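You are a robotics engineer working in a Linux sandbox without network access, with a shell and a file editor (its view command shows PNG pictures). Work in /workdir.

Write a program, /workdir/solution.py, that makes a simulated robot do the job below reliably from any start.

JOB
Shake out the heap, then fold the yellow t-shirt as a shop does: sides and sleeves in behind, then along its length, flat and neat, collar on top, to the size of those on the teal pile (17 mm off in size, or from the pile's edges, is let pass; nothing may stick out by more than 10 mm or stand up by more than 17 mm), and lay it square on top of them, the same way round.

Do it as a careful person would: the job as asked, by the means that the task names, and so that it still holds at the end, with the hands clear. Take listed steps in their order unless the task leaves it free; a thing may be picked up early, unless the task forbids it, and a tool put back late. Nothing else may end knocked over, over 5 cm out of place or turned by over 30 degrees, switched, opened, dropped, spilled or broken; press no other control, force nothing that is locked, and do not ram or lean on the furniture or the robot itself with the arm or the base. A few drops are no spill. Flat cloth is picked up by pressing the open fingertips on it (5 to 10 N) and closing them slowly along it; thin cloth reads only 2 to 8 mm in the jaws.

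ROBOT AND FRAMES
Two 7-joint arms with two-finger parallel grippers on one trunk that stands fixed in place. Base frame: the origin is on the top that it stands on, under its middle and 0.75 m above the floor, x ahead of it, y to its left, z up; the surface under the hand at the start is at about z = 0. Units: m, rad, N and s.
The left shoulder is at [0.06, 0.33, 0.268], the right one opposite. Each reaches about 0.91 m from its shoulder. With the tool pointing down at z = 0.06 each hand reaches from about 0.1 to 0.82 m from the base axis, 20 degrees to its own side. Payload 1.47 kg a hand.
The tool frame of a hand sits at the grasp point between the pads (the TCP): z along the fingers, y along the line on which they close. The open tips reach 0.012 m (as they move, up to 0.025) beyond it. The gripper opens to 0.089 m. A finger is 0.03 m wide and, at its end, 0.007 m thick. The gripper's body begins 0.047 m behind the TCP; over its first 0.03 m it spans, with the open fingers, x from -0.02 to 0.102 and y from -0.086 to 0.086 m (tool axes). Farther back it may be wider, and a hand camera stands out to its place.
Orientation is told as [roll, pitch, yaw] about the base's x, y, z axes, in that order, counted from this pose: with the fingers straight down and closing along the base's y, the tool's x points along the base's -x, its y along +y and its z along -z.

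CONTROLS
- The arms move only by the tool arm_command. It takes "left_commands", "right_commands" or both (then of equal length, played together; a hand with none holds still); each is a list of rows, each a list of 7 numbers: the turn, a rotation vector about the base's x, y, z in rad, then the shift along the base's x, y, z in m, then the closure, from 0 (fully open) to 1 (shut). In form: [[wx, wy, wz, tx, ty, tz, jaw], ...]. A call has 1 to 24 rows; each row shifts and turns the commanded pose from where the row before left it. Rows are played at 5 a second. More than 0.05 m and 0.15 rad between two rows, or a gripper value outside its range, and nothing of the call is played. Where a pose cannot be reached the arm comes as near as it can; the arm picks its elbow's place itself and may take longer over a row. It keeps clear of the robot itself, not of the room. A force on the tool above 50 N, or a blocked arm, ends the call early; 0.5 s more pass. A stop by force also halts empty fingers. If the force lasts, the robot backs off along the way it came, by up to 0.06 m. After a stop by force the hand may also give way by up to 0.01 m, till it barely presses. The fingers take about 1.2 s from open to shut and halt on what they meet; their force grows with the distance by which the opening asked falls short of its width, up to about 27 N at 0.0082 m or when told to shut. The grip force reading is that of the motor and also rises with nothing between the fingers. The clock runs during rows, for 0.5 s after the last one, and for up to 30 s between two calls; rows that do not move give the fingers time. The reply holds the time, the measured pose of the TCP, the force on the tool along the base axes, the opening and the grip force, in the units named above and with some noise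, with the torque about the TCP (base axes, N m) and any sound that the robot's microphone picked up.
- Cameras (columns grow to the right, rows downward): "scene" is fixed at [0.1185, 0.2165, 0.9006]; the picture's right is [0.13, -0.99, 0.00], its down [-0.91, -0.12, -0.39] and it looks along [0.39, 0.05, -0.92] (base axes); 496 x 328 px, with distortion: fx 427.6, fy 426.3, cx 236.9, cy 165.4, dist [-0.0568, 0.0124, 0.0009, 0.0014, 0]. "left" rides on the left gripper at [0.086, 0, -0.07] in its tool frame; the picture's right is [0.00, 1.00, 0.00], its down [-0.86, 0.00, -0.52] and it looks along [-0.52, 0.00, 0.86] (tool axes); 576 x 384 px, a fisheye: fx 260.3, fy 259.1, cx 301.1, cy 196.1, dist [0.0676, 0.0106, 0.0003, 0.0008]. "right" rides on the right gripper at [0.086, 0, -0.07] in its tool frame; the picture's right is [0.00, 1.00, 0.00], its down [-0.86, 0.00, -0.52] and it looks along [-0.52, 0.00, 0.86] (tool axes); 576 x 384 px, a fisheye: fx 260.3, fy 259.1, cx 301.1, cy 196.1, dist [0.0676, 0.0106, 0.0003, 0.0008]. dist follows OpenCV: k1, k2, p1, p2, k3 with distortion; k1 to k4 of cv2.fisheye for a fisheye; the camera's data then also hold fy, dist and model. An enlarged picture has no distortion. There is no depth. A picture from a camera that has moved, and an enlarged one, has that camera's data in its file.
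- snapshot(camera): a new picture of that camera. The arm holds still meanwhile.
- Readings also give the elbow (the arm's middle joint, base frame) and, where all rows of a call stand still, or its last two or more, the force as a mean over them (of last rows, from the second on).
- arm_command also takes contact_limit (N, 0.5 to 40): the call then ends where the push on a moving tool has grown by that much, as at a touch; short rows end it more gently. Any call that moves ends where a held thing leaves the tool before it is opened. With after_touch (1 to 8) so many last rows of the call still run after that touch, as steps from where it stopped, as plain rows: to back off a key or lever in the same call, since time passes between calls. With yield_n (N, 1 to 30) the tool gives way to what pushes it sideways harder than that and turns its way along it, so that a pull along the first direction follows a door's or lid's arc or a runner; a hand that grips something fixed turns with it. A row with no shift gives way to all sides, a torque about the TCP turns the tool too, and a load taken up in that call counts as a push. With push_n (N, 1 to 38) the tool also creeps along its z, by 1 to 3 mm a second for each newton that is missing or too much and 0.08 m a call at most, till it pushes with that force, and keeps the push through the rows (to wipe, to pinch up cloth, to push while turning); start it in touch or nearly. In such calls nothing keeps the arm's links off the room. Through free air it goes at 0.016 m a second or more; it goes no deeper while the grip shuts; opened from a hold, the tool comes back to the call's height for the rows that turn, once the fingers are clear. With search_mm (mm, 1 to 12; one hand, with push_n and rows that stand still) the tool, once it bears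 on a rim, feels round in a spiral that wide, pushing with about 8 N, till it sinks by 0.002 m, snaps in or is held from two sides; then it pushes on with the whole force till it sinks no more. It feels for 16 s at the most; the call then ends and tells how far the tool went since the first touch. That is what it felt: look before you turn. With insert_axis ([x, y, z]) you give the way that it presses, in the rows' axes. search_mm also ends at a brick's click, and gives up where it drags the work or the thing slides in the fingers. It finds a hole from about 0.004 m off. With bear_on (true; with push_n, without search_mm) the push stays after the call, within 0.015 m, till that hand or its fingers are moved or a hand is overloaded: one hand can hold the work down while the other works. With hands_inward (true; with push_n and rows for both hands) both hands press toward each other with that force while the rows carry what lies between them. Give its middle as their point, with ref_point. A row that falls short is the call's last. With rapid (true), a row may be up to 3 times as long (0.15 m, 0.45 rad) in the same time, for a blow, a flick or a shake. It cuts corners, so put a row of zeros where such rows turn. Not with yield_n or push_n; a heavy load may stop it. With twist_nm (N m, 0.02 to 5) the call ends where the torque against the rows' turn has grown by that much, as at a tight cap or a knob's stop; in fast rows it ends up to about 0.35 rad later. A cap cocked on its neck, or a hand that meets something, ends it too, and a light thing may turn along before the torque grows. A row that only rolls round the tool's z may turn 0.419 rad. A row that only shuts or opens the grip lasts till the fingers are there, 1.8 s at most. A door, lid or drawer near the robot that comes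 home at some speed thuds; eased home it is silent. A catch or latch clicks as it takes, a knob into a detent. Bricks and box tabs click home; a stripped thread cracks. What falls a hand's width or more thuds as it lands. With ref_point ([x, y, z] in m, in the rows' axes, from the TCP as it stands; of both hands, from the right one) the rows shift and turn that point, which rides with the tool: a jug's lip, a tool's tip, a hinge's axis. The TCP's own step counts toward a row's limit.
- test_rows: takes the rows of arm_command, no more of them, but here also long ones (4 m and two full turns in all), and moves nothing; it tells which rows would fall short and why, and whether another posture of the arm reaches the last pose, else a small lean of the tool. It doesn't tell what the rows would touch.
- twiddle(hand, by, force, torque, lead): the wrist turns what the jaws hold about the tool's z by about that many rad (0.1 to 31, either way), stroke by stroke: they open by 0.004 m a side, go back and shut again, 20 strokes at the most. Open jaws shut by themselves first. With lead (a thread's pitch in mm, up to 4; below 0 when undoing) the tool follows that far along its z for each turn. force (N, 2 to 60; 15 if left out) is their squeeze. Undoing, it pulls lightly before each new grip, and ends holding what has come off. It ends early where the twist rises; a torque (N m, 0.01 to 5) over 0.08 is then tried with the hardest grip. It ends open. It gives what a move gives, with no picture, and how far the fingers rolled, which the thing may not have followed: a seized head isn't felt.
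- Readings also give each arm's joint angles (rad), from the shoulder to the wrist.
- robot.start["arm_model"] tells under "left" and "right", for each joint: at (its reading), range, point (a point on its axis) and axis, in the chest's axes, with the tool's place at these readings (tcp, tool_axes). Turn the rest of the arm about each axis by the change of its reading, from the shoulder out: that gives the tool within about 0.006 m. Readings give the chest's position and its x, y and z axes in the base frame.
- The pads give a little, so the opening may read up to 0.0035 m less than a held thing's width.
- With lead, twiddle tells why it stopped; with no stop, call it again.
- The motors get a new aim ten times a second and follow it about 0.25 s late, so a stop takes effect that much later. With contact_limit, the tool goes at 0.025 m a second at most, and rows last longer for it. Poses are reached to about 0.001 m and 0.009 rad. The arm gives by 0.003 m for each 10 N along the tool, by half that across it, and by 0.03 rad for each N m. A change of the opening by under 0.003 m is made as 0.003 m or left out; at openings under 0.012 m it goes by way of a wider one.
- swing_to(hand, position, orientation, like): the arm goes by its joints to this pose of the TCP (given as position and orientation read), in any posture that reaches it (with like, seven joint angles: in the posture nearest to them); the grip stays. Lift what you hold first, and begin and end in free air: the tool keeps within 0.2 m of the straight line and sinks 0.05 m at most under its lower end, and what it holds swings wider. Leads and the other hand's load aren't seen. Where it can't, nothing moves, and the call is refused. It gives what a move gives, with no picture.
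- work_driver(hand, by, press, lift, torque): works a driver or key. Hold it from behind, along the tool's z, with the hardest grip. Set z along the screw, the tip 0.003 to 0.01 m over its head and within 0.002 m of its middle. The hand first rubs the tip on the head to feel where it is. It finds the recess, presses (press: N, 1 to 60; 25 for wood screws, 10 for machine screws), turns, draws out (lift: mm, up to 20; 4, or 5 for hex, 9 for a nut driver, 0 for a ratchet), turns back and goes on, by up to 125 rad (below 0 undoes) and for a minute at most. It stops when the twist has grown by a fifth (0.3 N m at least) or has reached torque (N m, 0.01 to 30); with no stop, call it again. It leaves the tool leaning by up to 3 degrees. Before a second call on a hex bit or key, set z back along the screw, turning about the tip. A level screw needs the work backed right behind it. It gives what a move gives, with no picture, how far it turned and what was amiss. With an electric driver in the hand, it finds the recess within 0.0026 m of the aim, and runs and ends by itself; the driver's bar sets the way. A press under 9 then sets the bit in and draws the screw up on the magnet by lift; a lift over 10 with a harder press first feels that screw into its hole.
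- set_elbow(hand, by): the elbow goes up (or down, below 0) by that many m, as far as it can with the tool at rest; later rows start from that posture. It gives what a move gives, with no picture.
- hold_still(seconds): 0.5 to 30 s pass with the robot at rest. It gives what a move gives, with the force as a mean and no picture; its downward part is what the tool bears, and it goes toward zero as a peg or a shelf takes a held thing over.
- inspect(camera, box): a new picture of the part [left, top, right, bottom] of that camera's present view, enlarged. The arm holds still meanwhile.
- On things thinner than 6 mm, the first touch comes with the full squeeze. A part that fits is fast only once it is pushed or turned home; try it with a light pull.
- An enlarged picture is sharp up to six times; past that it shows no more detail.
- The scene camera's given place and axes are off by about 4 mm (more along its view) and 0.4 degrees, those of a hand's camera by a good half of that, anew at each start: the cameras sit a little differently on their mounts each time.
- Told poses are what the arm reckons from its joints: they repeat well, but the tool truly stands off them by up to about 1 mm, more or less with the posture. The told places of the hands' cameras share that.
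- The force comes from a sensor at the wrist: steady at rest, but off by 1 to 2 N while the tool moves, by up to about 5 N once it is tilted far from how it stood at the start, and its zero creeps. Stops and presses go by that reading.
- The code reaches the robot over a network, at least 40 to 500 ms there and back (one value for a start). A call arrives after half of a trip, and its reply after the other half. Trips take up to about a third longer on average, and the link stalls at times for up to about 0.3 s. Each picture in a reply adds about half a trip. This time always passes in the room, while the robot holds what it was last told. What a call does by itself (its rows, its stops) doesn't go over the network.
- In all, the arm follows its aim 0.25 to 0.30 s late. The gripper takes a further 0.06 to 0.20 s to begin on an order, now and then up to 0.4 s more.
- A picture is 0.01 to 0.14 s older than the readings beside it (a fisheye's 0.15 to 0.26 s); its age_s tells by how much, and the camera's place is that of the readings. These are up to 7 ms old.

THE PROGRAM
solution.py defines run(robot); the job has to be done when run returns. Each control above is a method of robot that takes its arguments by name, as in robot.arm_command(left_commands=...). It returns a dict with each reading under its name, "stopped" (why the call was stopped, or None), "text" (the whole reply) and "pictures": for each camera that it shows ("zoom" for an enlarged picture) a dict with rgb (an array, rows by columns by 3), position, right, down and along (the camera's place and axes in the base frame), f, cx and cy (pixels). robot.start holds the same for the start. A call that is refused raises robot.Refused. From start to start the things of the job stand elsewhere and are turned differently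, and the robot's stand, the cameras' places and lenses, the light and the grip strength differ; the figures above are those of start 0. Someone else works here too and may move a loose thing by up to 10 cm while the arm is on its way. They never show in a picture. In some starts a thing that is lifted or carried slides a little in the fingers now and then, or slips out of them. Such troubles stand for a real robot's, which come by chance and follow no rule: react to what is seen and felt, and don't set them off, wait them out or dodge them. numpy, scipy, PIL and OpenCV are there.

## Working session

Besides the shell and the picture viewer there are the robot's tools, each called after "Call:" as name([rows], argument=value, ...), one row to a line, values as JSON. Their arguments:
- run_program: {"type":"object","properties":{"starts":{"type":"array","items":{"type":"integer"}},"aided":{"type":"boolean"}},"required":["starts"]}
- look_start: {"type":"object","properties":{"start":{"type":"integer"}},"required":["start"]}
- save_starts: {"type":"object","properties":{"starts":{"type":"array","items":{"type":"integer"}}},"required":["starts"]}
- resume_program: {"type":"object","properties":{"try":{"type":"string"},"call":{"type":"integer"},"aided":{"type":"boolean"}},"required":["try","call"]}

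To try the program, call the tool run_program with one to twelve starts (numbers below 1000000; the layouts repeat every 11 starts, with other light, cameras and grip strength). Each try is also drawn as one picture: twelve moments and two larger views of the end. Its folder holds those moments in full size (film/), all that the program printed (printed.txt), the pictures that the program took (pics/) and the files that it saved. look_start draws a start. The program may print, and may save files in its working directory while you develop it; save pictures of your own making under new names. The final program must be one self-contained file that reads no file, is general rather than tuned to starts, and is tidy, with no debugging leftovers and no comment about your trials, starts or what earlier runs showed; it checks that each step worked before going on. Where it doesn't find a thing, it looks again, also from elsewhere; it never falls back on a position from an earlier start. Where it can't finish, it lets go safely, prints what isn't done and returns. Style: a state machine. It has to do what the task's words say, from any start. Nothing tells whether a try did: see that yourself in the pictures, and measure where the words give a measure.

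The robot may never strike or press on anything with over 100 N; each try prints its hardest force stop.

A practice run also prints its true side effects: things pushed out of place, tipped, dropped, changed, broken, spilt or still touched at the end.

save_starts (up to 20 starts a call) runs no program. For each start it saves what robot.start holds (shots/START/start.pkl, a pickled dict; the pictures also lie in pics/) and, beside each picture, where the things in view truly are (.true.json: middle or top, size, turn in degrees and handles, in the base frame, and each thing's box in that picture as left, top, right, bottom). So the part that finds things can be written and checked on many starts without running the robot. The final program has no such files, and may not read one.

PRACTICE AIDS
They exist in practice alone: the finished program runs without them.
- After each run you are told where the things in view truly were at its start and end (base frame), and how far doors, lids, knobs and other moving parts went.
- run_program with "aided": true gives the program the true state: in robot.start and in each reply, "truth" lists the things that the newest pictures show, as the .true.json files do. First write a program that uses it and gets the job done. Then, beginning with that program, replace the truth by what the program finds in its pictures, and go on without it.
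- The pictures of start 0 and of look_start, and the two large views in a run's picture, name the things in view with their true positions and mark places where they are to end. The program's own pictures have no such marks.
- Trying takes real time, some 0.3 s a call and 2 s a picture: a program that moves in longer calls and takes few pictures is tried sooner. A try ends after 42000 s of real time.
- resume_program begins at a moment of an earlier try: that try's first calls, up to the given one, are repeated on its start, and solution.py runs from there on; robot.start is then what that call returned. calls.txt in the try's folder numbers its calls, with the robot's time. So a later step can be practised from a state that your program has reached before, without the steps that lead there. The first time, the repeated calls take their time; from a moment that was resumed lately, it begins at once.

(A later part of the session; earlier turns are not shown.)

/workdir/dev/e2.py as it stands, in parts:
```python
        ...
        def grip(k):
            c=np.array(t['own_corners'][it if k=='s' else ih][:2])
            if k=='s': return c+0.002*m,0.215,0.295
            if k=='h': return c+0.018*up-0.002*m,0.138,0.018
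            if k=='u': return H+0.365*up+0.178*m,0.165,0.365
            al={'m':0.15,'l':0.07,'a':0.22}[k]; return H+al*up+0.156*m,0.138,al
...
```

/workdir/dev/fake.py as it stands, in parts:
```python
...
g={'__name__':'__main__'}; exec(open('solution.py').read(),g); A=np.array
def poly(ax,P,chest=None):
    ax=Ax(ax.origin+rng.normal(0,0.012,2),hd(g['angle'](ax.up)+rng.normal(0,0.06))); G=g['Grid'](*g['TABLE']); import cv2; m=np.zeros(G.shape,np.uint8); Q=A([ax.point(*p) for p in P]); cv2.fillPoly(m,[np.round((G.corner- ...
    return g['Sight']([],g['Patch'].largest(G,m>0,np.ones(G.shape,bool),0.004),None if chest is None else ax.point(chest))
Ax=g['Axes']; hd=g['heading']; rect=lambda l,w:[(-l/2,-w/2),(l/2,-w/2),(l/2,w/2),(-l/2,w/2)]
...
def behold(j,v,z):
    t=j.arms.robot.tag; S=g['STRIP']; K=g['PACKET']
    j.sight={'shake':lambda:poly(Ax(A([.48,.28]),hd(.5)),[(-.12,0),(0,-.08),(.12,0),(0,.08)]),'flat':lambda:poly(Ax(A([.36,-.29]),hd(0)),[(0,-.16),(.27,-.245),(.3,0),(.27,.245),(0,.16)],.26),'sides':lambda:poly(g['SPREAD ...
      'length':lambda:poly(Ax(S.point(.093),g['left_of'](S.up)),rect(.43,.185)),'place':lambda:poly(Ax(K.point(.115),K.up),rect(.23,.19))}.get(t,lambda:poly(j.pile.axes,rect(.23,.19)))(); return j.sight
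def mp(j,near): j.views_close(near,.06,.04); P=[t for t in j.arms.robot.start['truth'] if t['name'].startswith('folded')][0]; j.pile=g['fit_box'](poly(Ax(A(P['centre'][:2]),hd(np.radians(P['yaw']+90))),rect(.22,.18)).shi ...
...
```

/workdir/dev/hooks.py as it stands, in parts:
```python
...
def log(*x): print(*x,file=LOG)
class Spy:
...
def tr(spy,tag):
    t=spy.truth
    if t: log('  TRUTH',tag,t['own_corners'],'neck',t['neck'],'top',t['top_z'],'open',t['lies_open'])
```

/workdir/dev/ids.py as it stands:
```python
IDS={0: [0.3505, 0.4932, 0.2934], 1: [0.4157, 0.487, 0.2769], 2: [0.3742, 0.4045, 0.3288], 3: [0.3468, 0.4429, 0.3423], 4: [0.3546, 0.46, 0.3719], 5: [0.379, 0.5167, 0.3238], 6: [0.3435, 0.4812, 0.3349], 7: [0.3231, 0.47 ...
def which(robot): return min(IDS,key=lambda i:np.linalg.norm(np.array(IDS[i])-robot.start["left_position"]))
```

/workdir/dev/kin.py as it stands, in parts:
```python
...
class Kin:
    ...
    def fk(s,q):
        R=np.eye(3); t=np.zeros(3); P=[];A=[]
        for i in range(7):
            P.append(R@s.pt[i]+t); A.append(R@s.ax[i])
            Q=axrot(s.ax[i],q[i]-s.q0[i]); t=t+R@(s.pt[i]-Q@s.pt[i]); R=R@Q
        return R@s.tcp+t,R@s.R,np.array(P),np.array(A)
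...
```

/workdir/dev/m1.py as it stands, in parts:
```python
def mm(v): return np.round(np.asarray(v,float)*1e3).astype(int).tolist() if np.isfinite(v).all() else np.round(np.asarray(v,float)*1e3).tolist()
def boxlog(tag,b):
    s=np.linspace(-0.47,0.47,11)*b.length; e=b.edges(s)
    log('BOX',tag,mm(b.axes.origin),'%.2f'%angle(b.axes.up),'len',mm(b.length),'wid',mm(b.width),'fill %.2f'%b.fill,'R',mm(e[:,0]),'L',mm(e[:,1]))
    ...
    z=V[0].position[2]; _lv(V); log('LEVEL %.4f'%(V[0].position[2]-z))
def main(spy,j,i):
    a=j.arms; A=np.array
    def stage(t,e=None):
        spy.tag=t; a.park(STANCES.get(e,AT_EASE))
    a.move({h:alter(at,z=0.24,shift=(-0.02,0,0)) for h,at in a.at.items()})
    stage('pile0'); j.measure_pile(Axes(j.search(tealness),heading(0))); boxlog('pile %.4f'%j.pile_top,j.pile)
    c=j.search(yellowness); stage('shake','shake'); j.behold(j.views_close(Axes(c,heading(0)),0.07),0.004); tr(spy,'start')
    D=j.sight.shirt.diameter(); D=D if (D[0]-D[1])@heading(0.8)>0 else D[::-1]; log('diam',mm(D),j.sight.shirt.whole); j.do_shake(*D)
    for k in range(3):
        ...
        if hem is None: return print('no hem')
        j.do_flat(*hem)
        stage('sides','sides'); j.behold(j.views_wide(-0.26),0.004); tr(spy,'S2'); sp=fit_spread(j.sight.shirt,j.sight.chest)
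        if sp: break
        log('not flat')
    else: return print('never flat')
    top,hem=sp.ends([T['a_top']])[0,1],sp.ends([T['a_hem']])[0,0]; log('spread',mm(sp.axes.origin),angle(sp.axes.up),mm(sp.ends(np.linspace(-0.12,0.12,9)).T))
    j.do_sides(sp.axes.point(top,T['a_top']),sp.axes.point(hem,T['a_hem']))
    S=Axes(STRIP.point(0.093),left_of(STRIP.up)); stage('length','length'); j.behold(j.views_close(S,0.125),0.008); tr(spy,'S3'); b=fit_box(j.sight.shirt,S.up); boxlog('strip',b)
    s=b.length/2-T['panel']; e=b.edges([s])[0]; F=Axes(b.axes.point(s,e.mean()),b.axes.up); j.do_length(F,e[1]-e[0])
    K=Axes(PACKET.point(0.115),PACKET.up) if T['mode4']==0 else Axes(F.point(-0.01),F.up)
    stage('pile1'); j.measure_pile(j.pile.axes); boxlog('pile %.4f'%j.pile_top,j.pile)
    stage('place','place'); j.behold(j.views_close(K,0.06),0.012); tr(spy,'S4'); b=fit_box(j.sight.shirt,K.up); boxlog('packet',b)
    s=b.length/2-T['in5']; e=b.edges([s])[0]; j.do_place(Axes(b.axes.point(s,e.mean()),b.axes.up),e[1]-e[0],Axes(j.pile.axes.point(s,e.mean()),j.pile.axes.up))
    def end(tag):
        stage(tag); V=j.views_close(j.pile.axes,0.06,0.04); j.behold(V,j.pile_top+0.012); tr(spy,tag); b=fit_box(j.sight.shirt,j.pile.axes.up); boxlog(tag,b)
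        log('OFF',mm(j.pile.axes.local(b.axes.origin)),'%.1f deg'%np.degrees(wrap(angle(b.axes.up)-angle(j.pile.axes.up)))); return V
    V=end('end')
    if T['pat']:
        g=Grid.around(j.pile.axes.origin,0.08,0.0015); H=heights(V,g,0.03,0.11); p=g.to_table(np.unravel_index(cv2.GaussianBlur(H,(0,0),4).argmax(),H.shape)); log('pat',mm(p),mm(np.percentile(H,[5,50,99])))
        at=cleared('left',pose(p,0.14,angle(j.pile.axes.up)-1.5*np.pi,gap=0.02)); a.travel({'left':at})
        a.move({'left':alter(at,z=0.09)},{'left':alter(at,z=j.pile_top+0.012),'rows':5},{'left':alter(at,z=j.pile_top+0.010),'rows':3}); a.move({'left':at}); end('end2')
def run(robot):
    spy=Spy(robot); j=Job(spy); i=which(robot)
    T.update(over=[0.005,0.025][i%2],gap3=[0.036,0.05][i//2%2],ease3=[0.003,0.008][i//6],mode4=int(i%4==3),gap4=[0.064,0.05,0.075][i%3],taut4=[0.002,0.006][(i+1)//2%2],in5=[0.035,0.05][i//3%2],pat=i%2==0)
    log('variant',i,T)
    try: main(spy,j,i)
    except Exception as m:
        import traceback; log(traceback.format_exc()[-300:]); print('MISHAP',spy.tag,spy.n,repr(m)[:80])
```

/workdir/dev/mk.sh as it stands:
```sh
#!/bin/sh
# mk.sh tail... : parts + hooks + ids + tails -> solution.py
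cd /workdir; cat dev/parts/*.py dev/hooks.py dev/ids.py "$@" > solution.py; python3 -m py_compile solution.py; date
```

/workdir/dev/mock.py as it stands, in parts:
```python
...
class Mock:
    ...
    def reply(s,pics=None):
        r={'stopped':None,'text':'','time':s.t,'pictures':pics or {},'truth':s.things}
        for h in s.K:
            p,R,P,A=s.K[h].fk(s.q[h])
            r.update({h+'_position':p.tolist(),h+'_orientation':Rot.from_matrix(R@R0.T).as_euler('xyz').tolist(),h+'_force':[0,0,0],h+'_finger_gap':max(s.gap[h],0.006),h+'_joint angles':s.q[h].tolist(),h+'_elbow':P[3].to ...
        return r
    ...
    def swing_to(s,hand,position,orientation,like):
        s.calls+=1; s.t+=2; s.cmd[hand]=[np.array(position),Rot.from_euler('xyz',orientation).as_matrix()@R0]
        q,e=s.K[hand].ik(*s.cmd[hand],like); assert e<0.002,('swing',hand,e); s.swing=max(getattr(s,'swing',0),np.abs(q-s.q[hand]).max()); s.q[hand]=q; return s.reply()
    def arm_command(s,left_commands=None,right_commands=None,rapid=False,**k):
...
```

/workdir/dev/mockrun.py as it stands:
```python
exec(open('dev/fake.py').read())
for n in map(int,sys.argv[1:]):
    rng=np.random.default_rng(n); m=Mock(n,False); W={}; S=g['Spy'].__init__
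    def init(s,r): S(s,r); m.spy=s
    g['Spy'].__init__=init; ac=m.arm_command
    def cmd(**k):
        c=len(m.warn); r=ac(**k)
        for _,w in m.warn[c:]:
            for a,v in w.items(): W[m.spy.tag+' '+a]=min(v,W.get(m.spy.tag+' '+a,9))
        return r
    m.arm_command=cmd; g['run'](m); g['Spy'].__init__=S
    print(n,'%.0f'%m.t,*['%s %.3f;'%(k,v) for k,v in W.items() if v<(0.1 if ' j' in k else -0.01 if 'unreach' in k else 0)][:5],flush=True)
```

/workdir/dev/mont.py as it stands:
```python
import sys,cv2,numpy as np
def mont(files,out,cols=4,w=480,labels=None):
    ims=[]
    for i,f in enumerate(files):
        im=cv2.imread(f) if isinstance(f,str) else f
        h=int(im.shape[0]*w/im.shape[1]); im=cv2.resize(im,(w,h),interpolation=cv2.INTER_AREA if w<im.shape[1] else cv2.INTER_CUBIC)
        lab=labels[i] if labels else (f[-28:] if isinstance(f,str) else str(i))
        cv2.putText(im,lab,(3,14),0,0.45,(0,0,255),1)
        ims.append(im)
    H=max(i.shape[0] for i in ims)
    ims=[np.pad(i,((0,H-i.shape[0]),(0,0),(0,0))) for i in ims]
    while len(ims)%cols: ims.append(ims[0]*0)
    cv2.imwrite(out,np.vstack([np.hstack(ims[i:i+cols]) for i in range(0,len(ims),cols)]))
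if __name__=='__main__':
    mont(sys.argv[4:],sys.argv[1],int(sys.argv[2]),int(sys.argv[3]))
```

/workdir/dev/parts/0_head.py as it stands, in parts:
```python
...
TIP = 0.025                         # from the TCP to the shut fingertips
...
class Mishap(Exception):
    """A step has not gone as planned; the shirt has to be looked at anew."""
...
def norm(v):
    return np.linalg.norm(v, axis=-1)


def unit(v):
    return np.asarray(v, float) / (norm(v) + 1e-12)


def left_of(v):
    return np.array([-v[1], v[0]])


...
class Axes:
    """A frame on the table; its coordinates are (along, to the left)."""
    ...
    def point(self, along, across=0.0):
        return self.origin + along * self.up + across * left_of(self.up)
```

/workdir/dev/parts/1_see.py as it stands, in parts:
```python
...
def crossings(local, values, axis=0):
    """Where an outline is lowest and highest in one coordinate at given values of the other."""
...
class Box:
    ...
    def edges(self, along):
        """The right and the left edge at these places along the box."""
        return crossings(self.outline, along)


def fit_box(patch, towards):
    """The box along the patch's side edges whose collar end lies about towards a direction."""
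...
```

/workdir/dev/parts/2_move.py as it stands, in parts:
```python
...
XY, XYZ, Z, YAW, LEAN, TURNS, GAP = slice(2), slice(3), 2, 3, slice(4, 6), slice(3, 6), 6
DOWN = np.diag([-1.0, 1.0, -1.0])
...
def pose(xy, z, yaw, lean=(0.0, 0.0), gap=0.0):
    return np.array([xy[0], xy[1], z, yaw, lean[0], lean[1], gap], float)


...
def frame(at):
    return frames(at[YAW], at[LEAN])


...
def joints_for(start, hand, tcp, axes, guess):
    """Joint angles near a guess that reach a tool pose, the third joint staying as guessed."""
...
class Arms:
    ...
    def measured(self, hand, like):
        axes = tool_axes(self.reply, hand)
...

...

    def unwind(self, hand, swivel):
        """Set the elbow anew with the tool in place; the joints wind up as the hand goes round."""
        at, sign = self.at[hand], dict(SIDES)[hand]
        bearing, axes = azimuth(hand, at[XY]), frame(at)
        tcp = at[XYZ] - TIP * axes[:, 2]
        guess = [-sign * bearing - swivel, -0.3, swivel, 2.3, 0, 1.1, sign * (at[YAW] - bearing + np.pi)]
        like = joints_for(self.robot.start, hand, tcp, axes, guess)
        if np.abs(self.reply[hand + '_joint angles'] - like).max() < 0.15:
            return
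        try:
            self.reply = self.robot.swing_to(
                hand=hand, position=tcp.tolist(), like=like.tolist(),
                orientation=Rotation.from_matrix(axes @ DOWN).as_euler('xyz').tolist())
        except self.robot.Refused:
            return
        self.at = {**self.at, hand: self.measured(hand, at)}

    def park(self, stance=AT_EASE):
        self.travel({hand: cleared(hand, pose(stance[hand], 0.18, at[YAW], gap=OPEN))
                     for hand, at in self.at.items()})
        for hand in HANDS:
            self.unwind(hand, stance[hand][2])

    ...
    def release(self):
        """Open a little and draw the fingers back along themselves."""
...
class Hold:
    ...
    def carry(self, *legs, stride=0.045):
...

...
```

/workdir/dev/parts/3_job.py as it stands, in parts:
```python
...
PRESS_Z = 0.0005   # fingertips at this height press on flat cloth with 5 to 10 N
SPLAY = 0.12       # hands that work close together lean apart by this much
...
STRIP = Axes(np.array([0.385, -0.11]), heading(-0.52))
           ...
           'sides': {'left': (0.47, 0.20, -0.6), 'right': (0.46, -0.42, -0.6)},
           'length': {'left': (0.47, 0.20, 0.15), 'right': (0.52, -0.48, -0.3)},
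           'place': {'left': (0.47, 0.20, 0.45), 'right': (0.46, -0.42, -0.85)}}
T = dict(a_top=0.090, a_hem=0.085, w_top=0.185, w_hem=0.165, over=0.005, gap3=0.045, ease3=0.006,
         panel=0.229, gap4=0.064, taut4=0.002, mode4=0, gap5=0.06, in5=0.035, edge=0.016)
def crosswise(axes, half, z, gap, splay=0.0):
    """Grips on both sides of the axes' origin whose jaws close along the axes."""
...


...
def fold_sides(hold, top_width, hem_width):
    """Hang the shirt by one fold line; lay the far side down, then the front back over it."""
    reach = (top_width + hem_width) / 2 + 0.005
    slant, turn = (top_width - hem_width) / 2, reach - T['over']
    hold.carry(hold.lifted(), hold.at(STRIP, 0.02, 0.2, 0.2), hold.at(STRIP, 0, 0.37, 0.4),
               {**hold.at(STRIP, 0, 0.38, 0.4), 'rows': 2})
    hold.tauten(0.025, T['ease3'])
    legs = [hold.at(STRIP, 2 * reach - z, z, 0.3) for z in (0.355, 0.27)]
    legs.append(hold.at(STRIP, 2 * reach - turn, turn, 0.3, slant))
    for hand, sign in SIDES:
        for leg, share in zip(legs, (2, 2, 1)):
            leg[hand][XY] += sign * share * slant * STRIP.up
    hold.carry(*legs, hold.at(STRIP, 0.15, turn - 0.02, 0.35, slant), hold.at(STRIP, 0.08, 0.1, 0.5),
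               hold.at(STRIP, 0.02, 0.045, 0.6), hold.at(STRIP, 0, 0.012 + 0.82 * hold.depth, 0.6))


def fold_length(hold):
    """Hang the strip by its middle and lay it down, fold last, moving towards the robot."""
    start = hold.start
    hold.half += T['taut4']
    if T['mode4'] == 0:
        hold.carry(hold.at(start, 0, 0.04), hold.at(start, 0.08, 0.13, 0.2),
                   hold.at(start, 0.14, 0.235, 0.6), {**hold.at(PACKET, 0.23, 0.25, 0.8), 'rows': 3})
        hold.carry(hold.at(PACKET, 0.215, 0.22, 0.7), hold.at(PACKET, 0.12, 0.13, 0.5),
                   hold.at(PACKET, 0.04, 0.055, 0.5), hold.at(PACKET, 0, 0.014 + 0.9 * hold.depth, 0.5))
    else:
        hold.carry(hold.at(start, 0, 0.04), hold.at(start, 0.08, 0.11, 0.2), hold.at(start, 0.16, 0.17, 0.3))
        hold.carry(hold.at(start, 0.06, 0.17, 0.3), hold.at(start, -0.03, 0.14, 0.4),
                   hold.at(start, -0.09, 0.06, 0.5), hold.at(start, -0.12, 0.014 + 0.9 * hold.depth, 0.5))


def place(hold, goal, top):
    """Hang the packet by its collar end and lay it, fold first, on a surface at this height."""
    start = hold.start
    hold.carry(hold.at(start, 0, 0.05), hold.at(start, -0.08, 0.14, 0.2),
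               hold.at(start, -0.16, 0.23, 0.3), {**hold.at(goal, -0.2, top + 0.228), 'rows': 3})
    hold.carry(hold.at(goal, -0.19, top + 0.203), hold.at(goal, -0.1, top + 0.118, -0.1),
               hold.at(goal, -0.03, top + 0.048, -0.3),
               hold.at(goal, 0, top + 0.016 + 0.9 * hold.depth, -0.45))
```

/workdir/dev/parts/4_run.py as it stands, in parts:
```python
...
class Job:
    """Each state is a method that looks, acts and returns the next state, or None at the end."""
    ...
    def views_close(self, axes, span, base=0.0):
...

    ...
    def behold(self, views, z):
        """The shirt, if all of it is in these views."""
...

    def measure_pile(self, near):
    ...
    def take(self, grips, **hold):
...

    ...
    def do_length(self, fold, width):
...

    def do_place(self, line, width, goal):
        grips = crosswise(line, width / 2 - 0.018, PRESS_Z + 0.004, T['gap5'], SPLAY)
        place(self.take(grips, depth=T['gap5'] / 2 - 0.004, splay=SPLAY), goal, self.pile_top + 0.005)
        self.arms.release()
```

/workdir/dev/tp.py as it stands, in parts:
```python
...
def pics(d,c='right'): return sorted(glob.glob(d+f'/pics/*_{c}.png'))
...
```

View /workdir/view/b.png

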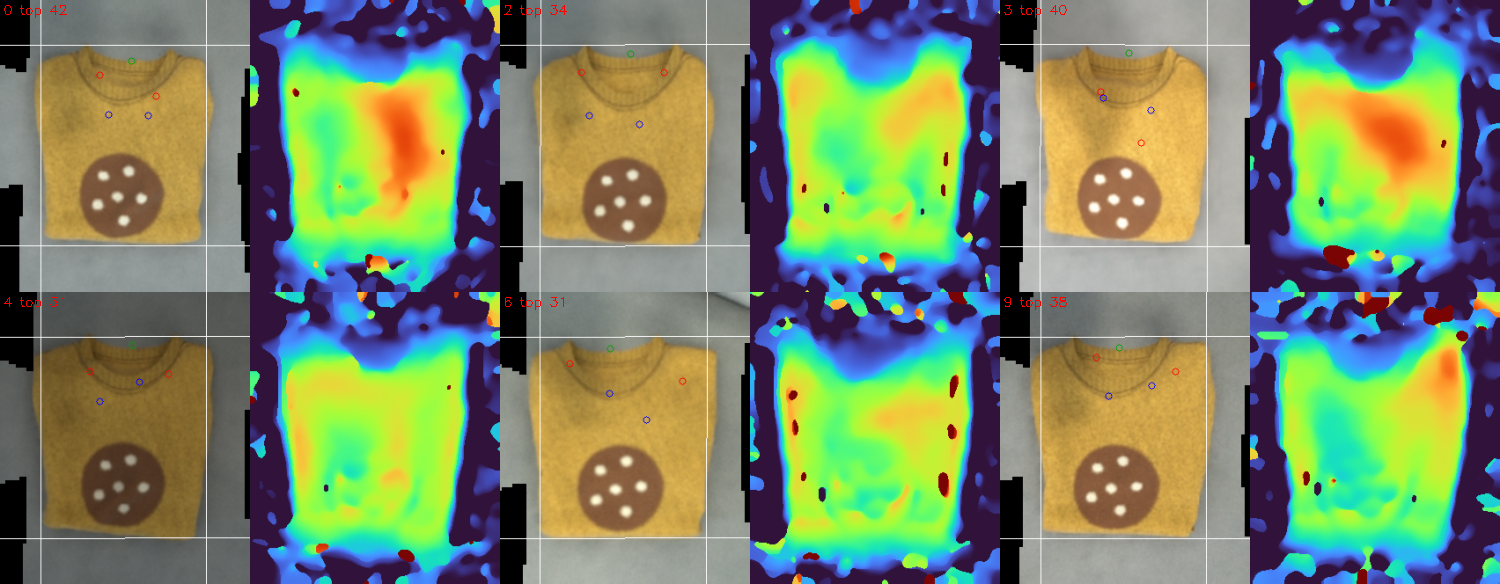

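View /workdir/view/a.png

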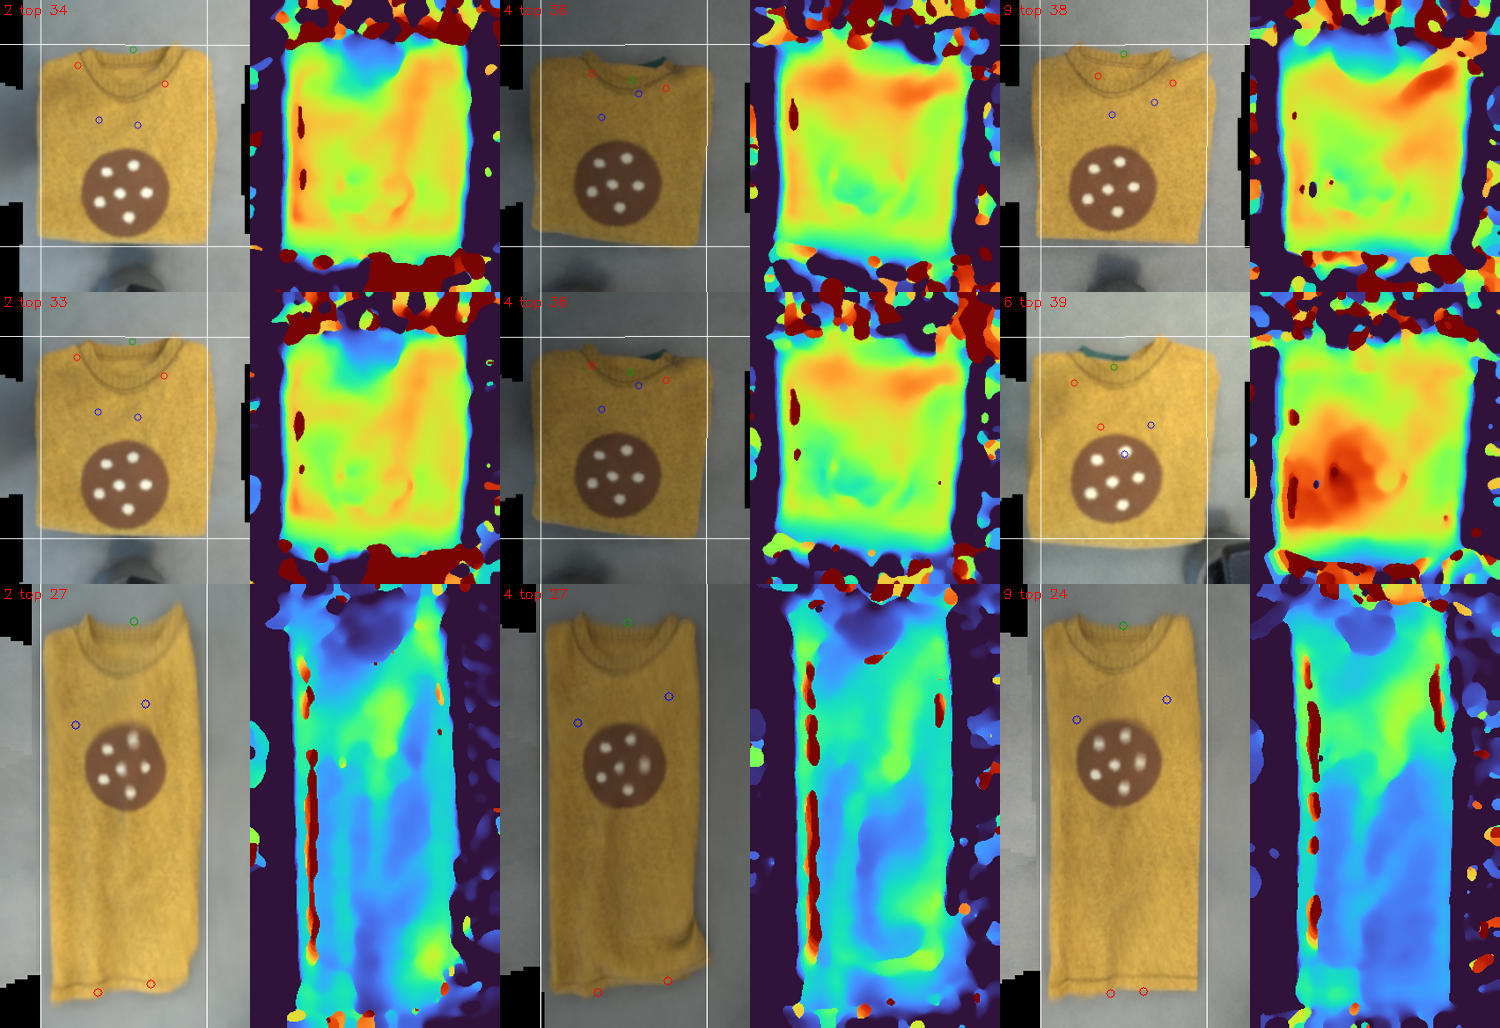

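```bash
cd /workdir; cat > dev/t5.py <<'EOF'
from tp import *
ims=[];lab=[]
for n in (3,8,12):
    d=f'runs/009_start{n}'; R=pics(d); L=pics(d,'left'); S=pics(d,'scene')
    for f in (R[-3],L[-1],S[-2],R[-1]): ims.append(f); lab.append(f[8:])
mont(ims,'view/a.png',4,360,lab)
EOF
python3 dev/t5.py
```

```text
Traceback (most recent call last):
  File "/workdir/dev/t5.py", line 5, in <module>
    for f in (R[-3],L[-1],S[-2],R[-1]): ims.append(f); lab.append(f[8:])
                          ~^^^^
IndexError: list index out of range
```

View /workdir/view/a.png

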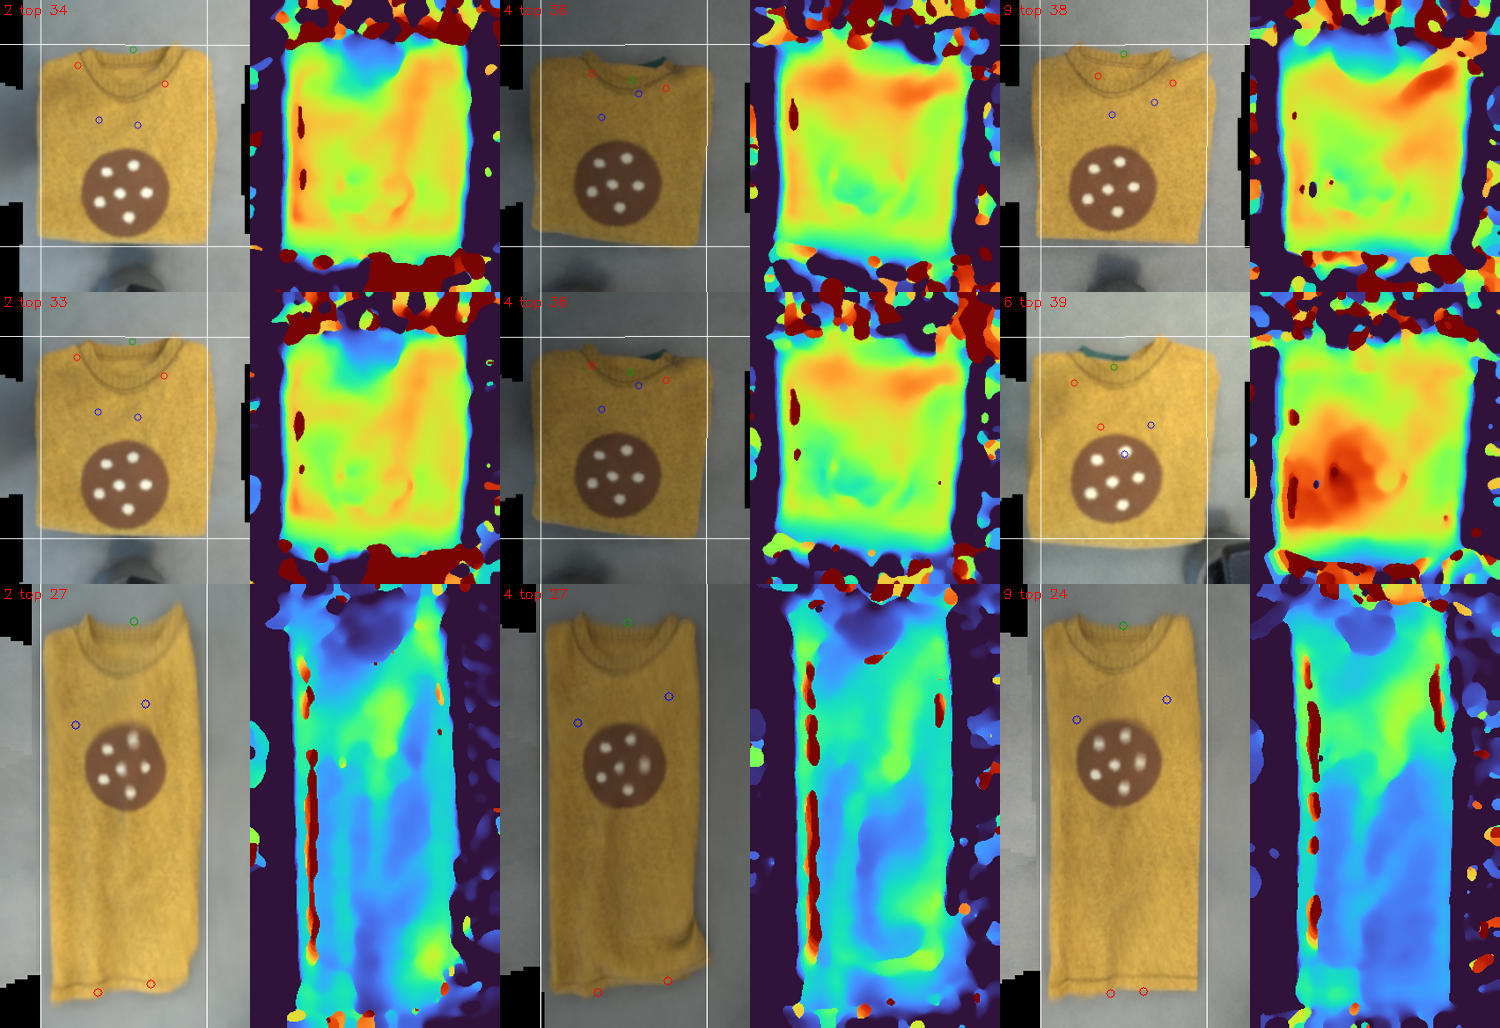

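```bash
cd /workdir; for n in 3 8 12; do echo $n $(grep -o 'strip high\|on pile\|side folded\|MISHAP.*\|Error.*' runs/009_start$n/log.txt runs/009_start$n/printed.txt -h | tr '\n' ',' | cut -c1-150) $(ls runs/009_start$n/pics/*.png | tail -6 | xargs -n1 basename); done
```

```text
3 side folded,strip high,on pile, 039_right.png 045_left.png 046_right.png 047_scene.png 052_right.png 053_scene.png
8 side folded,strip high,on pile, 039_right.png 045_left.png 046_right.png 047_scene.png 052_right.png 053_scene.png
12 side folded,strip high, 024_right.png 026_left.png 027_right.png 032_left.png 033_right.png 038_right.png
```

```bash
cd /workdir; python3 dev/mont.py view/a.png 4 360 $(for n in 3 8; do for f in 039_right 045_left 047_scene 052_right; do echo runs/009_start$n/pics/$f.png; done; done)
```

```text
(no output)
```

View /workdir/view/a.png

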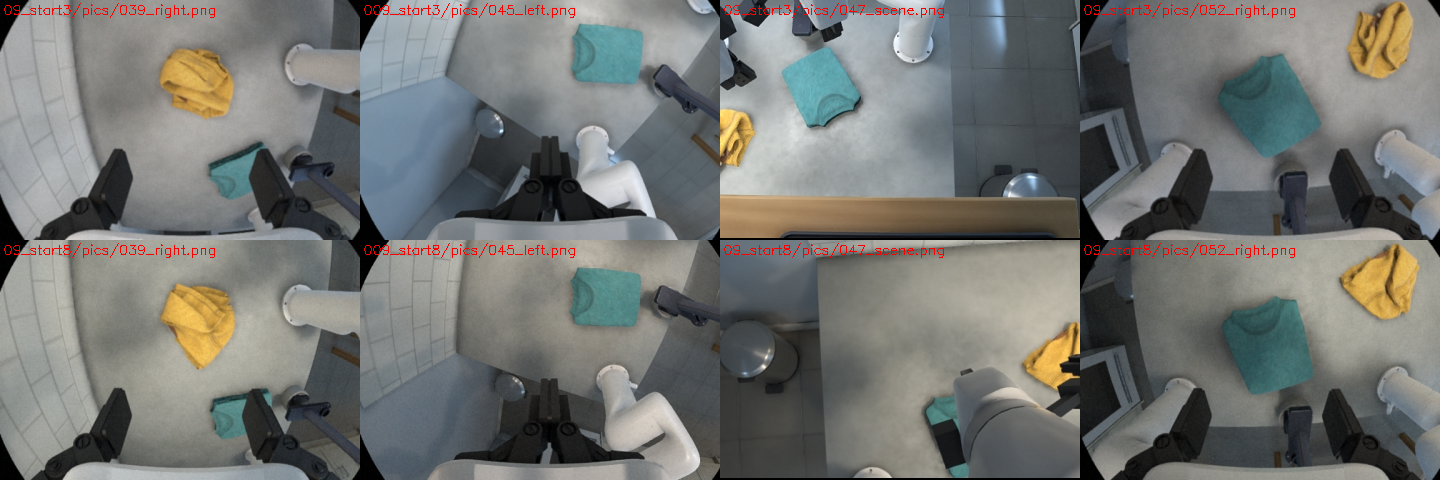

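```bash
cd /workdir; cat > dev/ws.py <<'EOF'
"""ws.py RUN tag..: widths along the boxes"""
import sys,glob,re,numpy as np
for d in sorted(glob.glob(f'runs/{sys.argv[1]}_start*'),key=lambda s:int(s.split('start')[1])):
    o=d.split('start')[1]
    for l in open(d+'/log.txt'):
        m=re.match(r'BOX (\w+).* len (\d+) wid (\d+) fill (\S+) R (\[.*?\]) L (\[.*?\])',l)
        if m and m[1] in sys.argv[2:]: w=np.array(eval(m[6].replace('nan','0')))-eval(m[5].replace('nan','0')); o+=' | %s %s/%s %s'%(m[1][:3],m[2],m[3],' '.join('%d'%v for v in w[[0,1,3,5,7,9]]))
        if l.startswith('OFF') and 'end' in sys.argv: o+=l[3:-5]
    print(o)
EOF
python3 dev/ws.py 014 strip packet end; grep -h LEVEL runs/014_start{0,3,5}/log.txt | cut -c7- | tr '\n' ' '; grep -h 'BOX pile' runs/014_start{0,3,5,8}/log.txt | cut -c1-55;  grep -h -A1 'changed by' runs/014_start{0,9}/log.txt | grep -v TEXT | cut -c1-150 | tail -2; grep 'sides arm' runs/014_start9/log.txt | tail -6 | cut -c22-150
```

```text
0 | str 438/187 145 155 164 175 179 180 | pac 227/207 175 179 183 192 206 197 | end 237/205 107 195 194 196 203 193 [-3, 4] -3.8 [-1, 3] -5.1
1 | str 431/189 171 178 169 173 172 169 | pac 237/226 180 188 196 212 225 209 | end 282/248 61 117 181 235 242 102 [-8, -18] 20.0
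2 | str 447/183 143 163 172 177 176 174 | pac 231/211 171 186 191 197 209 193 | end 231/209 194 199 201 206 204 195 [4, -3] -1.0 [4, -2] -0.7
3 | str 442/190 149 148 165 177 180 179 | pac 227/200 136 179 181 189 197 195 | end 215/213 112 185 193 199 197 195 [-8, 5] -7.0
4 | str 436/188 137 181 168 173 174 173 | pac 236/211 118 179 185 197 208 210 | end 219/212 136 193 193 202 212 210 [-5, 4] -2.2 [-5, 4] -2.5
5 | str 435/184 178 175 176 180 180 173 | pac 246/268 139 189 211 241 263 233 | end 244/289 102 210 282 261 248 146 [-1, 1] -17.4
6 | str 435/185 166 176 177 180 177 172 | pac 232/219 185 191 196 211 219 215 | end 245/216 181 207 209 212 212 203 [-3, 3] -3.8 [-4, 3] -3.8
7 | str 439/186 168 177 172 173 172 171 | pac 227/197 163 178 180 188 191 175 | end 303/206 54 100 151 193 193 91 [-17, -27] 44.2
8 | str 438/184 164 164 171 176 178 175 | pac 236/226 158 180 193 209 224 201 | end 238/225 143 196 207 225 218 194 [-6, 3] -5.1 [-8, -3] -7.3
9 | str 437/181 171 170 170 172 174 173 | pac 231/215 175 181 189 202 214 207 | end 226/214 187 192 198 205 214 202 [2, 1] -1.2
10 | str 438/187 134 163 169 175 181 180 | pac 232/223 180 186 192 208 222 193 | end 234/220 97 193 205 205 210 214 [-21, 7] -7.4 [-21, 7] -7.3
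11 | str 434/178 146 162 165 166 166 169 | pac 236/183 152 170 174 178 178 174 | end 202/185 169 178 179 181 178 178 [-14, 11] -10.8
0.0053 0.0053 0.0028 -0.0030 -0.0001 0.0033 0.0054 0.0026 0.0045 0.0046 0.0048 0.0048 0.0047 -0.0035 0.0000 0.0046 0.0042 0.0049 0.0036 0.0054 0.0058 0.0066 0.0000 0.0033 0.0062 0.0062 0.0040 BOX pile 0.0372 [216, 60] 0.01 len 224 wid 184 fill 0.9
BOX pile 0.0385 [216, 59] 0.00 len 222 wid 184 fill 0.9
BOX pile 0.0362 [210, 47] 0.54 len 220 wid 182 fill 0.9
BOX pile 0.0355 [211, 47] 0.54 len 221 wid 183 fill 0.9
BOX pile 0.0370 [226, 78] 0.01 len 220 wid 181 fill 0.9
BOX pile 0.0367 [226, 79] 0.02 len 221 wid 182 fill 0.9
BOX pile 0.0356 [198, 64] 0.26 len 218 wid 180 fill 0.9
BOX pile 0.0352 [198, 64] 0.27 len 220 wid 181 fill 0.9
--
[2613s t=131.9 #81] sides arm_command 18 l [0.474, 0.058, 0.034] f[-0.3, -0.6, 0.1] g0.0045 r [0.291, -0.271, 0.034] f[0.4, 0.3, 2.2] g0.0032 q [0.57,
ides arm_command 7 l [0.586, -0.129, 0.136] f[0.2, 0.1, 0.2] g0.0365 r [0.232, -0.203, 0.134] f[-0.1, 0.2, -1.2] g0.0365 q [0.8, 
ides arm_command 12 l [0.586, -0.13, 0.027] f[-0.2, -0.5, 4.0] g0.0053 r [0.234, -0.202, 0.029] f[0.3, -0.7, 11.2] g0.0035 q [0.7
ides arm_command 15 l [0.473, 0.052, 0.389] f[-0.6, -0.4, -0.4] g0.0047 r [0.289, -0.266, 0.39] f[0.4, 0.3, 0.5] g0.0032 q [1.02,
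ides arm_command 1 l [0.477, 0.064, 0.389] f[-1.3, -1.9, -0.4] g0.0047 r [0.281, -0.279, 0.39] f[1.1, 2.3, 0.3] g0.0032 q [1.04, 
ides arm_command 18 l [0.474, 0.058, 0.034] f[-0.3, -0.6, 0.1] g0.0045 r [0.291, -0.271, 0.034] f[0.4, 0.3, 2.2] g0.0032 q [0.57,
ides arm_command 7 l [0.45, 0.073, 0.084] f[-0.6, 0.1, -0.1] g0.0245 r [0.291, -0.256, 0.092] f[-0.2, 0.9, -0.6] g0.0253 q [0.64,
```

```bash
cd /workdir; python3 - <<'EOF'
p='dev/parts/2_move.py'; s=open(p).read()
i=s.index("    def unwind("); k=s.index("    def park(")
s=s[:i]+'''    def unwind(self, hand, swivel):
        """Set the elbow anew, by small swings that leave the tool in its place."""
        at, axes = self.at[hand], frame(self.at[hand])
        tcp = at[XYZ] - TIP * axes[:, 2]
        angles = np.array(self.reply[hand + '_joint angles'])
        steps = int(abs(swivel - angles[2]) / 0.5 + 0.8)
        try:
            for third in np.linspace(angles[2], swivel, steps + 1)[1:]:
                angles[[0, 2]] += (third - angles[2]) * np.array([-1, 1])
                angles = joints_for(self.robot.start, hand, tcp, axes, angles)
                self.reply = self.robot.swing_to(
                    hand=hand, position=tcp.tolist(), like=angles.tolist(),
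                    orientation=Rotation.from_matrix(axes @ DOWN).as_euler('xyz').tolist())
                if self.reply['stopped']:
                    raise Mishap(self.reply['stopped'])
        except self.robot.Refused:
            pass
        finally:
            self.at = {**self.at, hand: self.measured(hand, at)}

'''+s[k:]
s=s.replace("pose(stance[hand], 0.18,","pose(stance[hand], 0.17,")
open(p,'w').write(s)

p='dev/mock.py'; s=open(p).read()
s=s.replace("s.swing=max(getattr(s,'swing',0),np.abs(q-s.q[hand]).max()); s.q[hand]=q;","s.swing=max(getattr(s,'swing',0),np.linalg.norm(s.K[hand].fk((q+s.q[hand])/2)[0]-position)); s.q[hand]=q;")
open(p,'w').write(s)
p='dev/mockrun.py'; s=open(p).read()
s=s.replace("print(n,'%.0f'%m.t,","print(n,'%.0f sw %.3f'%(m.t,m.swing),")
open(p,'w').write(s)

p='dev/parts/3_job.py'; s=open(p).read()
s=s.replace("""    hold.carry(*legs, hold.at(STRIP, 0.15, turn - 0.02, 0.35, slant), hold.at(STRIP, 0.08, 0.1, 0.5),
               hold.at(STRIP, 0.02, 0.045, 0.6), hold.at(STRIP, 0, 0.012 + 0.82 * hold.depth, 0.6))""",
"""    arc = T['arc']
    hold.carry(*legs, hold.at(STRIP, 0.15, 0.14 + arc, 0.35, slant),
               hold.at(STRIP, 0.08, 0.1 + 1.3 * arc, 0.5, slant / 2),
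               hold.at(STRIP, 0.02, 0.045 + arc, 0.6), hold.at(STRIP, 0, 0.012 + 0.82 * hold.depth, 0.6))""")
i=s.index("def fold_length(")
s=s[:i]+'''def fold_length(hold):
    """Raise the strip by its middle till the hem swings under, and lay it down, fold last."""
    start, high = hold.start, T['z4']
    hold.half += T['taut4']
    hold.carry(hold.at(start, 0, 0.04), hold.at(start, 0.06, 0.12, 0.2), hold.at(start, 0.13, high - 0.02, 0.3))
    hold.carry(hold.at(start, 0.09, high, 0.3), hold.at(start, 0.02, high - 0.015, 0.3),
               hold.at(start, -0.06, 0.135, 0.4), hold.at(start, -0.12, 0.06, 0.5),
               hold.at(start, -0.145, 0.014 + 0.9 * hold.depth, 0.5))


def place(hold, goal, top):
    """Hang the packet by its collar end and lay it, fold first, on a surface at this height."""
    start = hold.start
    hold.carry(hold.at(start, 0, 0.05), hold.at(start, -0.08, 0.14, 0.2),
               hold.at(start, -0.14, 0.235, 0.3), {**hold.at(goal, -0.2, top + 0.228), 'rows': 3})
    hold.carry(hold.at(goal, -0.19, top + 0.203), hold.at(goal, -0.1, top + 0.118, -0.1),
               hold.at(goal, -0.03, top + 0.048, 0.7 * T['lean5']),
               hold.at(goal, 0, top + 0.016 + 0.9 * hold.depth, T['lean5']))


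def zlay(hold, goal, top, drop, lift=True):
    """Hang the strip by its shoulders; lay its lower half out on the pile and the upper back over it."""
    start, k = hold.start, 2 * T['reach5']
    halfway = Axes(np.array([0.36, -0.03]), unit(start.up + goal.up))
    if lift:
        hold.carry(hold.at(start, 0, 0.04), hold.at(start, -0.12, 0.19, 0.3), hold.at(start, -0.24, 0.37, 0.7),
                   hold.at(halfway, 0, top + drop + 0.015, 0.3))
    else:
        hold.carry(hold.at(start, 0, top + 0.05), hold.at(start, -0.15, top + 0.2), hold.at(start, -0.08, top + 0.32))
    high = drop + 0.018
    hold.carry({**hold.at(goal, high - k, top + high, 0.2), 'rows': 3}, {**hold.at(goal, high - k, top + high, 0.2), 'rows': 3})
    turn = k / 2 - T['over5']
    hold.carry({**hold.at(goal, drop - 0.03 - k, top + drop - 0.03, 0.1), 'rows': 2}, hold.at(goal, turn - k, top + turn),
               hold.at(goal, -0.17, top + 0.18), hold.at(goal, -0.1, top + 0.135, -0.1), hold.at(goal, -0.03, top + 0.065, 0.7 * T['lean5']),
               hold.at(goal, 0, top + 0.02 + 0.9 * hold.depth, T['lean5']))


'''
open(p,'w').write(s)
p='dev/parts/4_run.py'; s=open(p).read()
i=s.index("    def do_place(")
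s=s[:i]+'''    def do_place(self, line, half, goal):
        grips = crosswise(line, half, PRESS_Z + T['z5'], T['gap5'], 0.18)
        place(self.take(grips, depth=T['gap5'] / 2 - 0.004, splay=0.18), goal, self.pile_top + 0.005)
        self.arms.release()

    def do_zlay(self, line, half, goal, drop, base=0.0):
        grips = crosswise(line, half, base + PRESS_Z + 0.002, T['gap5'], SPLAY)
        zlay(self.take(grips, depth=T['gap5'] / 2 - 0.004, splay=SPLAY), goal, self.pile_top + 0.005, drop, base == 0)
        self.arms.release()


'''
open(p,'w').write(s)
s=open('dev/m1.py').read()
i=s.index("    S=Axes(STRIP.point(0.093)"); k=s.index("    def end(tag)")
s=s[:i]+'''    def grip(b,half,inset):
        e=b.edges([b.length/2-0.05])[0]; half=half or (e[1]-e[0])/2-0.016; ends=crossings(b.outline,e.mean()+A([-1,1])*max(half,0.072),1)[:,1]
        s=np.nanmean(ends)-inset; log('grip',mm(e),mm(ends),mm(half)); return Axes(b.axes.point(s,e.mean()),b.axes.up),half,s,e.mean()
    S=Axes(STRIP.point(0.093),left_of(STRIP.up))
    if T['z']: stage('pile1'); j.measure_pile(j.pile.axes); boxlog('pile %.4f'%j.pile_top,j.pile)
    stage('length','zlay' if T['z'] else 'length'); j.behold(j.views_close(S,0.125),0.008); tr(spy,'S3'); b=fit_box(j.sight.shirt,S.up); boxlog('strip',b)
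    if T['z']:
        line,half,s,c=grip(b,None,T['in5']); spy.tag='zlay'
        j.do_zlay(line,half,Axes(j.pile.axes.point(0.1125-(b.length/2-s)),j.pile.axes.up),s+b.length/2)
    else:
        s=b.length/2-T['panel']; e=b.edges([s])[0]; F=Axes(b.axes.point(s,e.mean()),b.axes.up); j.do_length(F,e[1]-e[0])
        K=Axes(F.point(-0.035),F.up)
        stage('pile1'); j.measure_pile(j.pile.axes); boxlog('pile %.4f'%j.pile_top,j.pile)
        stage('place','place'); j.behold(j.views_close(K,0.06),0.015); tr(spy,'S4'); b=fit_box(j.sight.shirt,K.up); boxlog('packet',b)
        line,half,s,c=grip(b,0.068,T['in5']); j.do_place(line,half,Axes(j.pile.axes.point(s,c),j.pile.axes.up))
'''+s[k:]
i=s.index("    if T['pat']:"); k=s.index("    log('variant'")
s=s[:i]+'''def run(robot):
    spy=Spy(robot); j=Job(spy); i=which(robot); k=i//2
    T.update(z=i%2==1,over=[0.025,0.045][k%2],arc=[0,0.018][k//3],gap3=0.04,ease3=0.005,gap4=0.064,taut4=0.005,lean5=[-0.45,-0.2][k%2])
    if T['z']: T.update(in5=0.014,gap5=0.045,reach5=0.203,over5=[0.01,0.03][k//3],**[dict(a_top=0.093,a_hem=0.07,w_top=0.198,w_hem=0.135),dict(a_top=0.093,a_hem=0.078,w_top=0.198,w_hem=0.15),dict(a_top=0.093,a_hem=0.06,w_top=0.2,w_hem=0.12)][k%3])
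    else: T.update(in5=[0.014,0.024,0.02][k%3],gap5=[0.06,0.06,0.075][k%3],z5=[0.001,0.003][k//3],z4=[0.2,0.215][(k+k//3)%2],panel=0.226,a_top=0.087,a_hem=0.085,w_top=0.184,w_hem=0.172)
'''+s[k:]
s=s.replace("def main(spy,j,i):","STANCES['zlay']={'left':(0.47,0.20,0.3),'right':(0.52,-0.48,-0.6)}\ndef main(spy,j,i):")
open('dev/m2.py','w').write(s)
p='dev/fake.py'; s=open(p).read()
s=s.replace("poly(Ax(K.point(.115),K.up),rect(.23,.19))","poly(Ax(S.point(.093,-0.045),g['left_of'](S.up)),rect(.23,.19))")
open(p,'w').write(s)
EOF
dev/mk.sh dev/m2.py; (python3 dev/mockrun.py 0 2 4 6 8 10 > /tmp/a & python3 dev/mockrun.py 1 3 5 7 9 11 >/tmp/b; wait); cat /tmp/a /tmp/b | cut -c1-250
```

```text
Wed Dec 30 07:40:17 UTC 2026
0 189 sw 0.066 length right j2 -1.179; length right upper table -0.082; length right fore table -0.077; length right j1 -0.475; pile1 right j2 -0.688;
2 190 sw 0.073 length right j2 -0.982; length right upper table -0.072; length right fore table -0.067; length right j1 -0.424; length arms palm/fore -0.016;
4 189 sw 0.065 length right j2 -1.101; length right upper table -0.079; length right fore table -0.074; length right j1 -0.433; pile1 right j2 -0.691;
6 190 sw 0.066 sides left f2 wall -0.007; sides left f1 wall -0.003; length right j2 -1.081; length right upper table -0.078; length right fore table -0.073;
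8 190 sw 0.065
10 187 sw 0.066 length right j2 -1.081; length right upper table -0.078; length right fore table -0.073; length right j1 -0.442; pile1 right j2 -0.668;
1 183 sw 0.089 zlay arms cam/axis -0.009; zlay right j3 -0.528; end right j3 -0.320; end right j1 0.013;
3 176 sw 0.068 zlay arms cam/axis -0.004; zlay arms wrist/fore -0.001; zlay arms axis/fore -0.001;
5 172 sw 0.067
7 180 sw 0.092 zlay arms cam/axis -0.003; zlay right j3 -0.466; end right j3 -0.217;
9 173 sw 0.066 zlay arms cam/axis -0.007;
11 177 sw 0.068 zlay arms cam/axis -0.009; zlay arms wrist/fore -0.016; zlay arms axis/fore -0.016; zlay right fore pole -0.004; end right fore pole -0.007;
```

```bash
cd /workdir; sed -i "s/(0.52, -0.48, -0.3)/(0.46, -0.42, -0.3)/" dev/parts/3_job.py; sed -i "s/(0.52,-0.48,-0.6)/(0.46,-0.42,-0.6)/" dev/m2.py; sed -i 's|/ 0.5 + 0.8)|/ 0.42 + 0.7)|' dev/parts/2_move.py; dev/mk.sh dev/m2.py; (ONLY=length,place python3 dev/swv.py 0 2 4 6 8 10 12 14 16 > /tmp/a & ONLY=length python3 dev/swv.py 1 3 5 7 9 11 13 15 17 >/tmp/b; wait); cat /tmp/a /tmp/b | cut -c1-250
```

```text
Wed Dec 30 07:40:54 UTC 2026Traceback (most recent call last):
  File "/workdir/dev/swv.py", line 43, in <module>
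    with contextlib.redirect_stdout(io.StringIO()): g['run'](m)
                                                    ~~~~~~~~^^^
  File "<string>", line 1022, in run
IndexError: list index out of range
Traceback (most recent call last):
  File "/workdir/dev/swv.py", line 43, in <module>
    with contextlib.redirect_stdout(io.StringIO()): g['run'](m)
                                                    ~~~~~~~~^^^
  File "<string>", line 1022, in run
IndexError: list index out of range
```

```bash
cd /workdir; sed -i 's/i=which(robot); k=i\/\/2/i=which(robot)%12; k=i\/\/2/' dev/m2.py; dev/mk.sh dev/m2.py; (ONLY=length,place python3 dev/swv.py 0 2 4 6 8 10 12 14 16 > /tmp/a 2>&1 & ONLY=length python3 dev/swv.py 1 3 5 7 9 11 13 15 17 >/tmp/b 2>&1; wait); cat /tmp/a /tmp/b | cut -c1-250
```

```text
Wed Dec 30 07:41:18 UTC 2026
length best 0.3 0.9 arms 0.020 l lim 0.98 jump 0.33 room 0.108 wind 0.2 r lim 0.57 jump 0.32 room 0.125 wind 2.5 | L [-0.   0.6  0.8  0.9  0.9  0.9  0.9 -0.5 -1. ] R [ 0.4  0.5  0.5  0.5  0.5  0.4  0.4  0.9 -1. ]
place best 0.9 -0.9 arms 0.011 l lim 0.48 jump 0.46 room 0.028 wind 0.6 r lim 0.61 jump 0.24 room 0.045 wind 0.5 | L [ 0.2  0.5  0.4  0.5  0.5  0.5  0.5  0.5 -0.1] R [ 0.5  0.5  0.2  0.  -0.2 -0.5 -1.  -0.6 -1. ]
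length best 0.9 -1.2 arms 0.013 l lim 0.30 jump 0.43 room 0.024 wind 0.3 r lim 0.52 jump 0.86 room 0.019 wind 1.1 | L [-0. -0. -0.  0.  0.  0.  0.  0. -0.] R [ 0.  -0.3 -0.8 -1.  -1.  -1.  -1.  -1.  -1. ]
```

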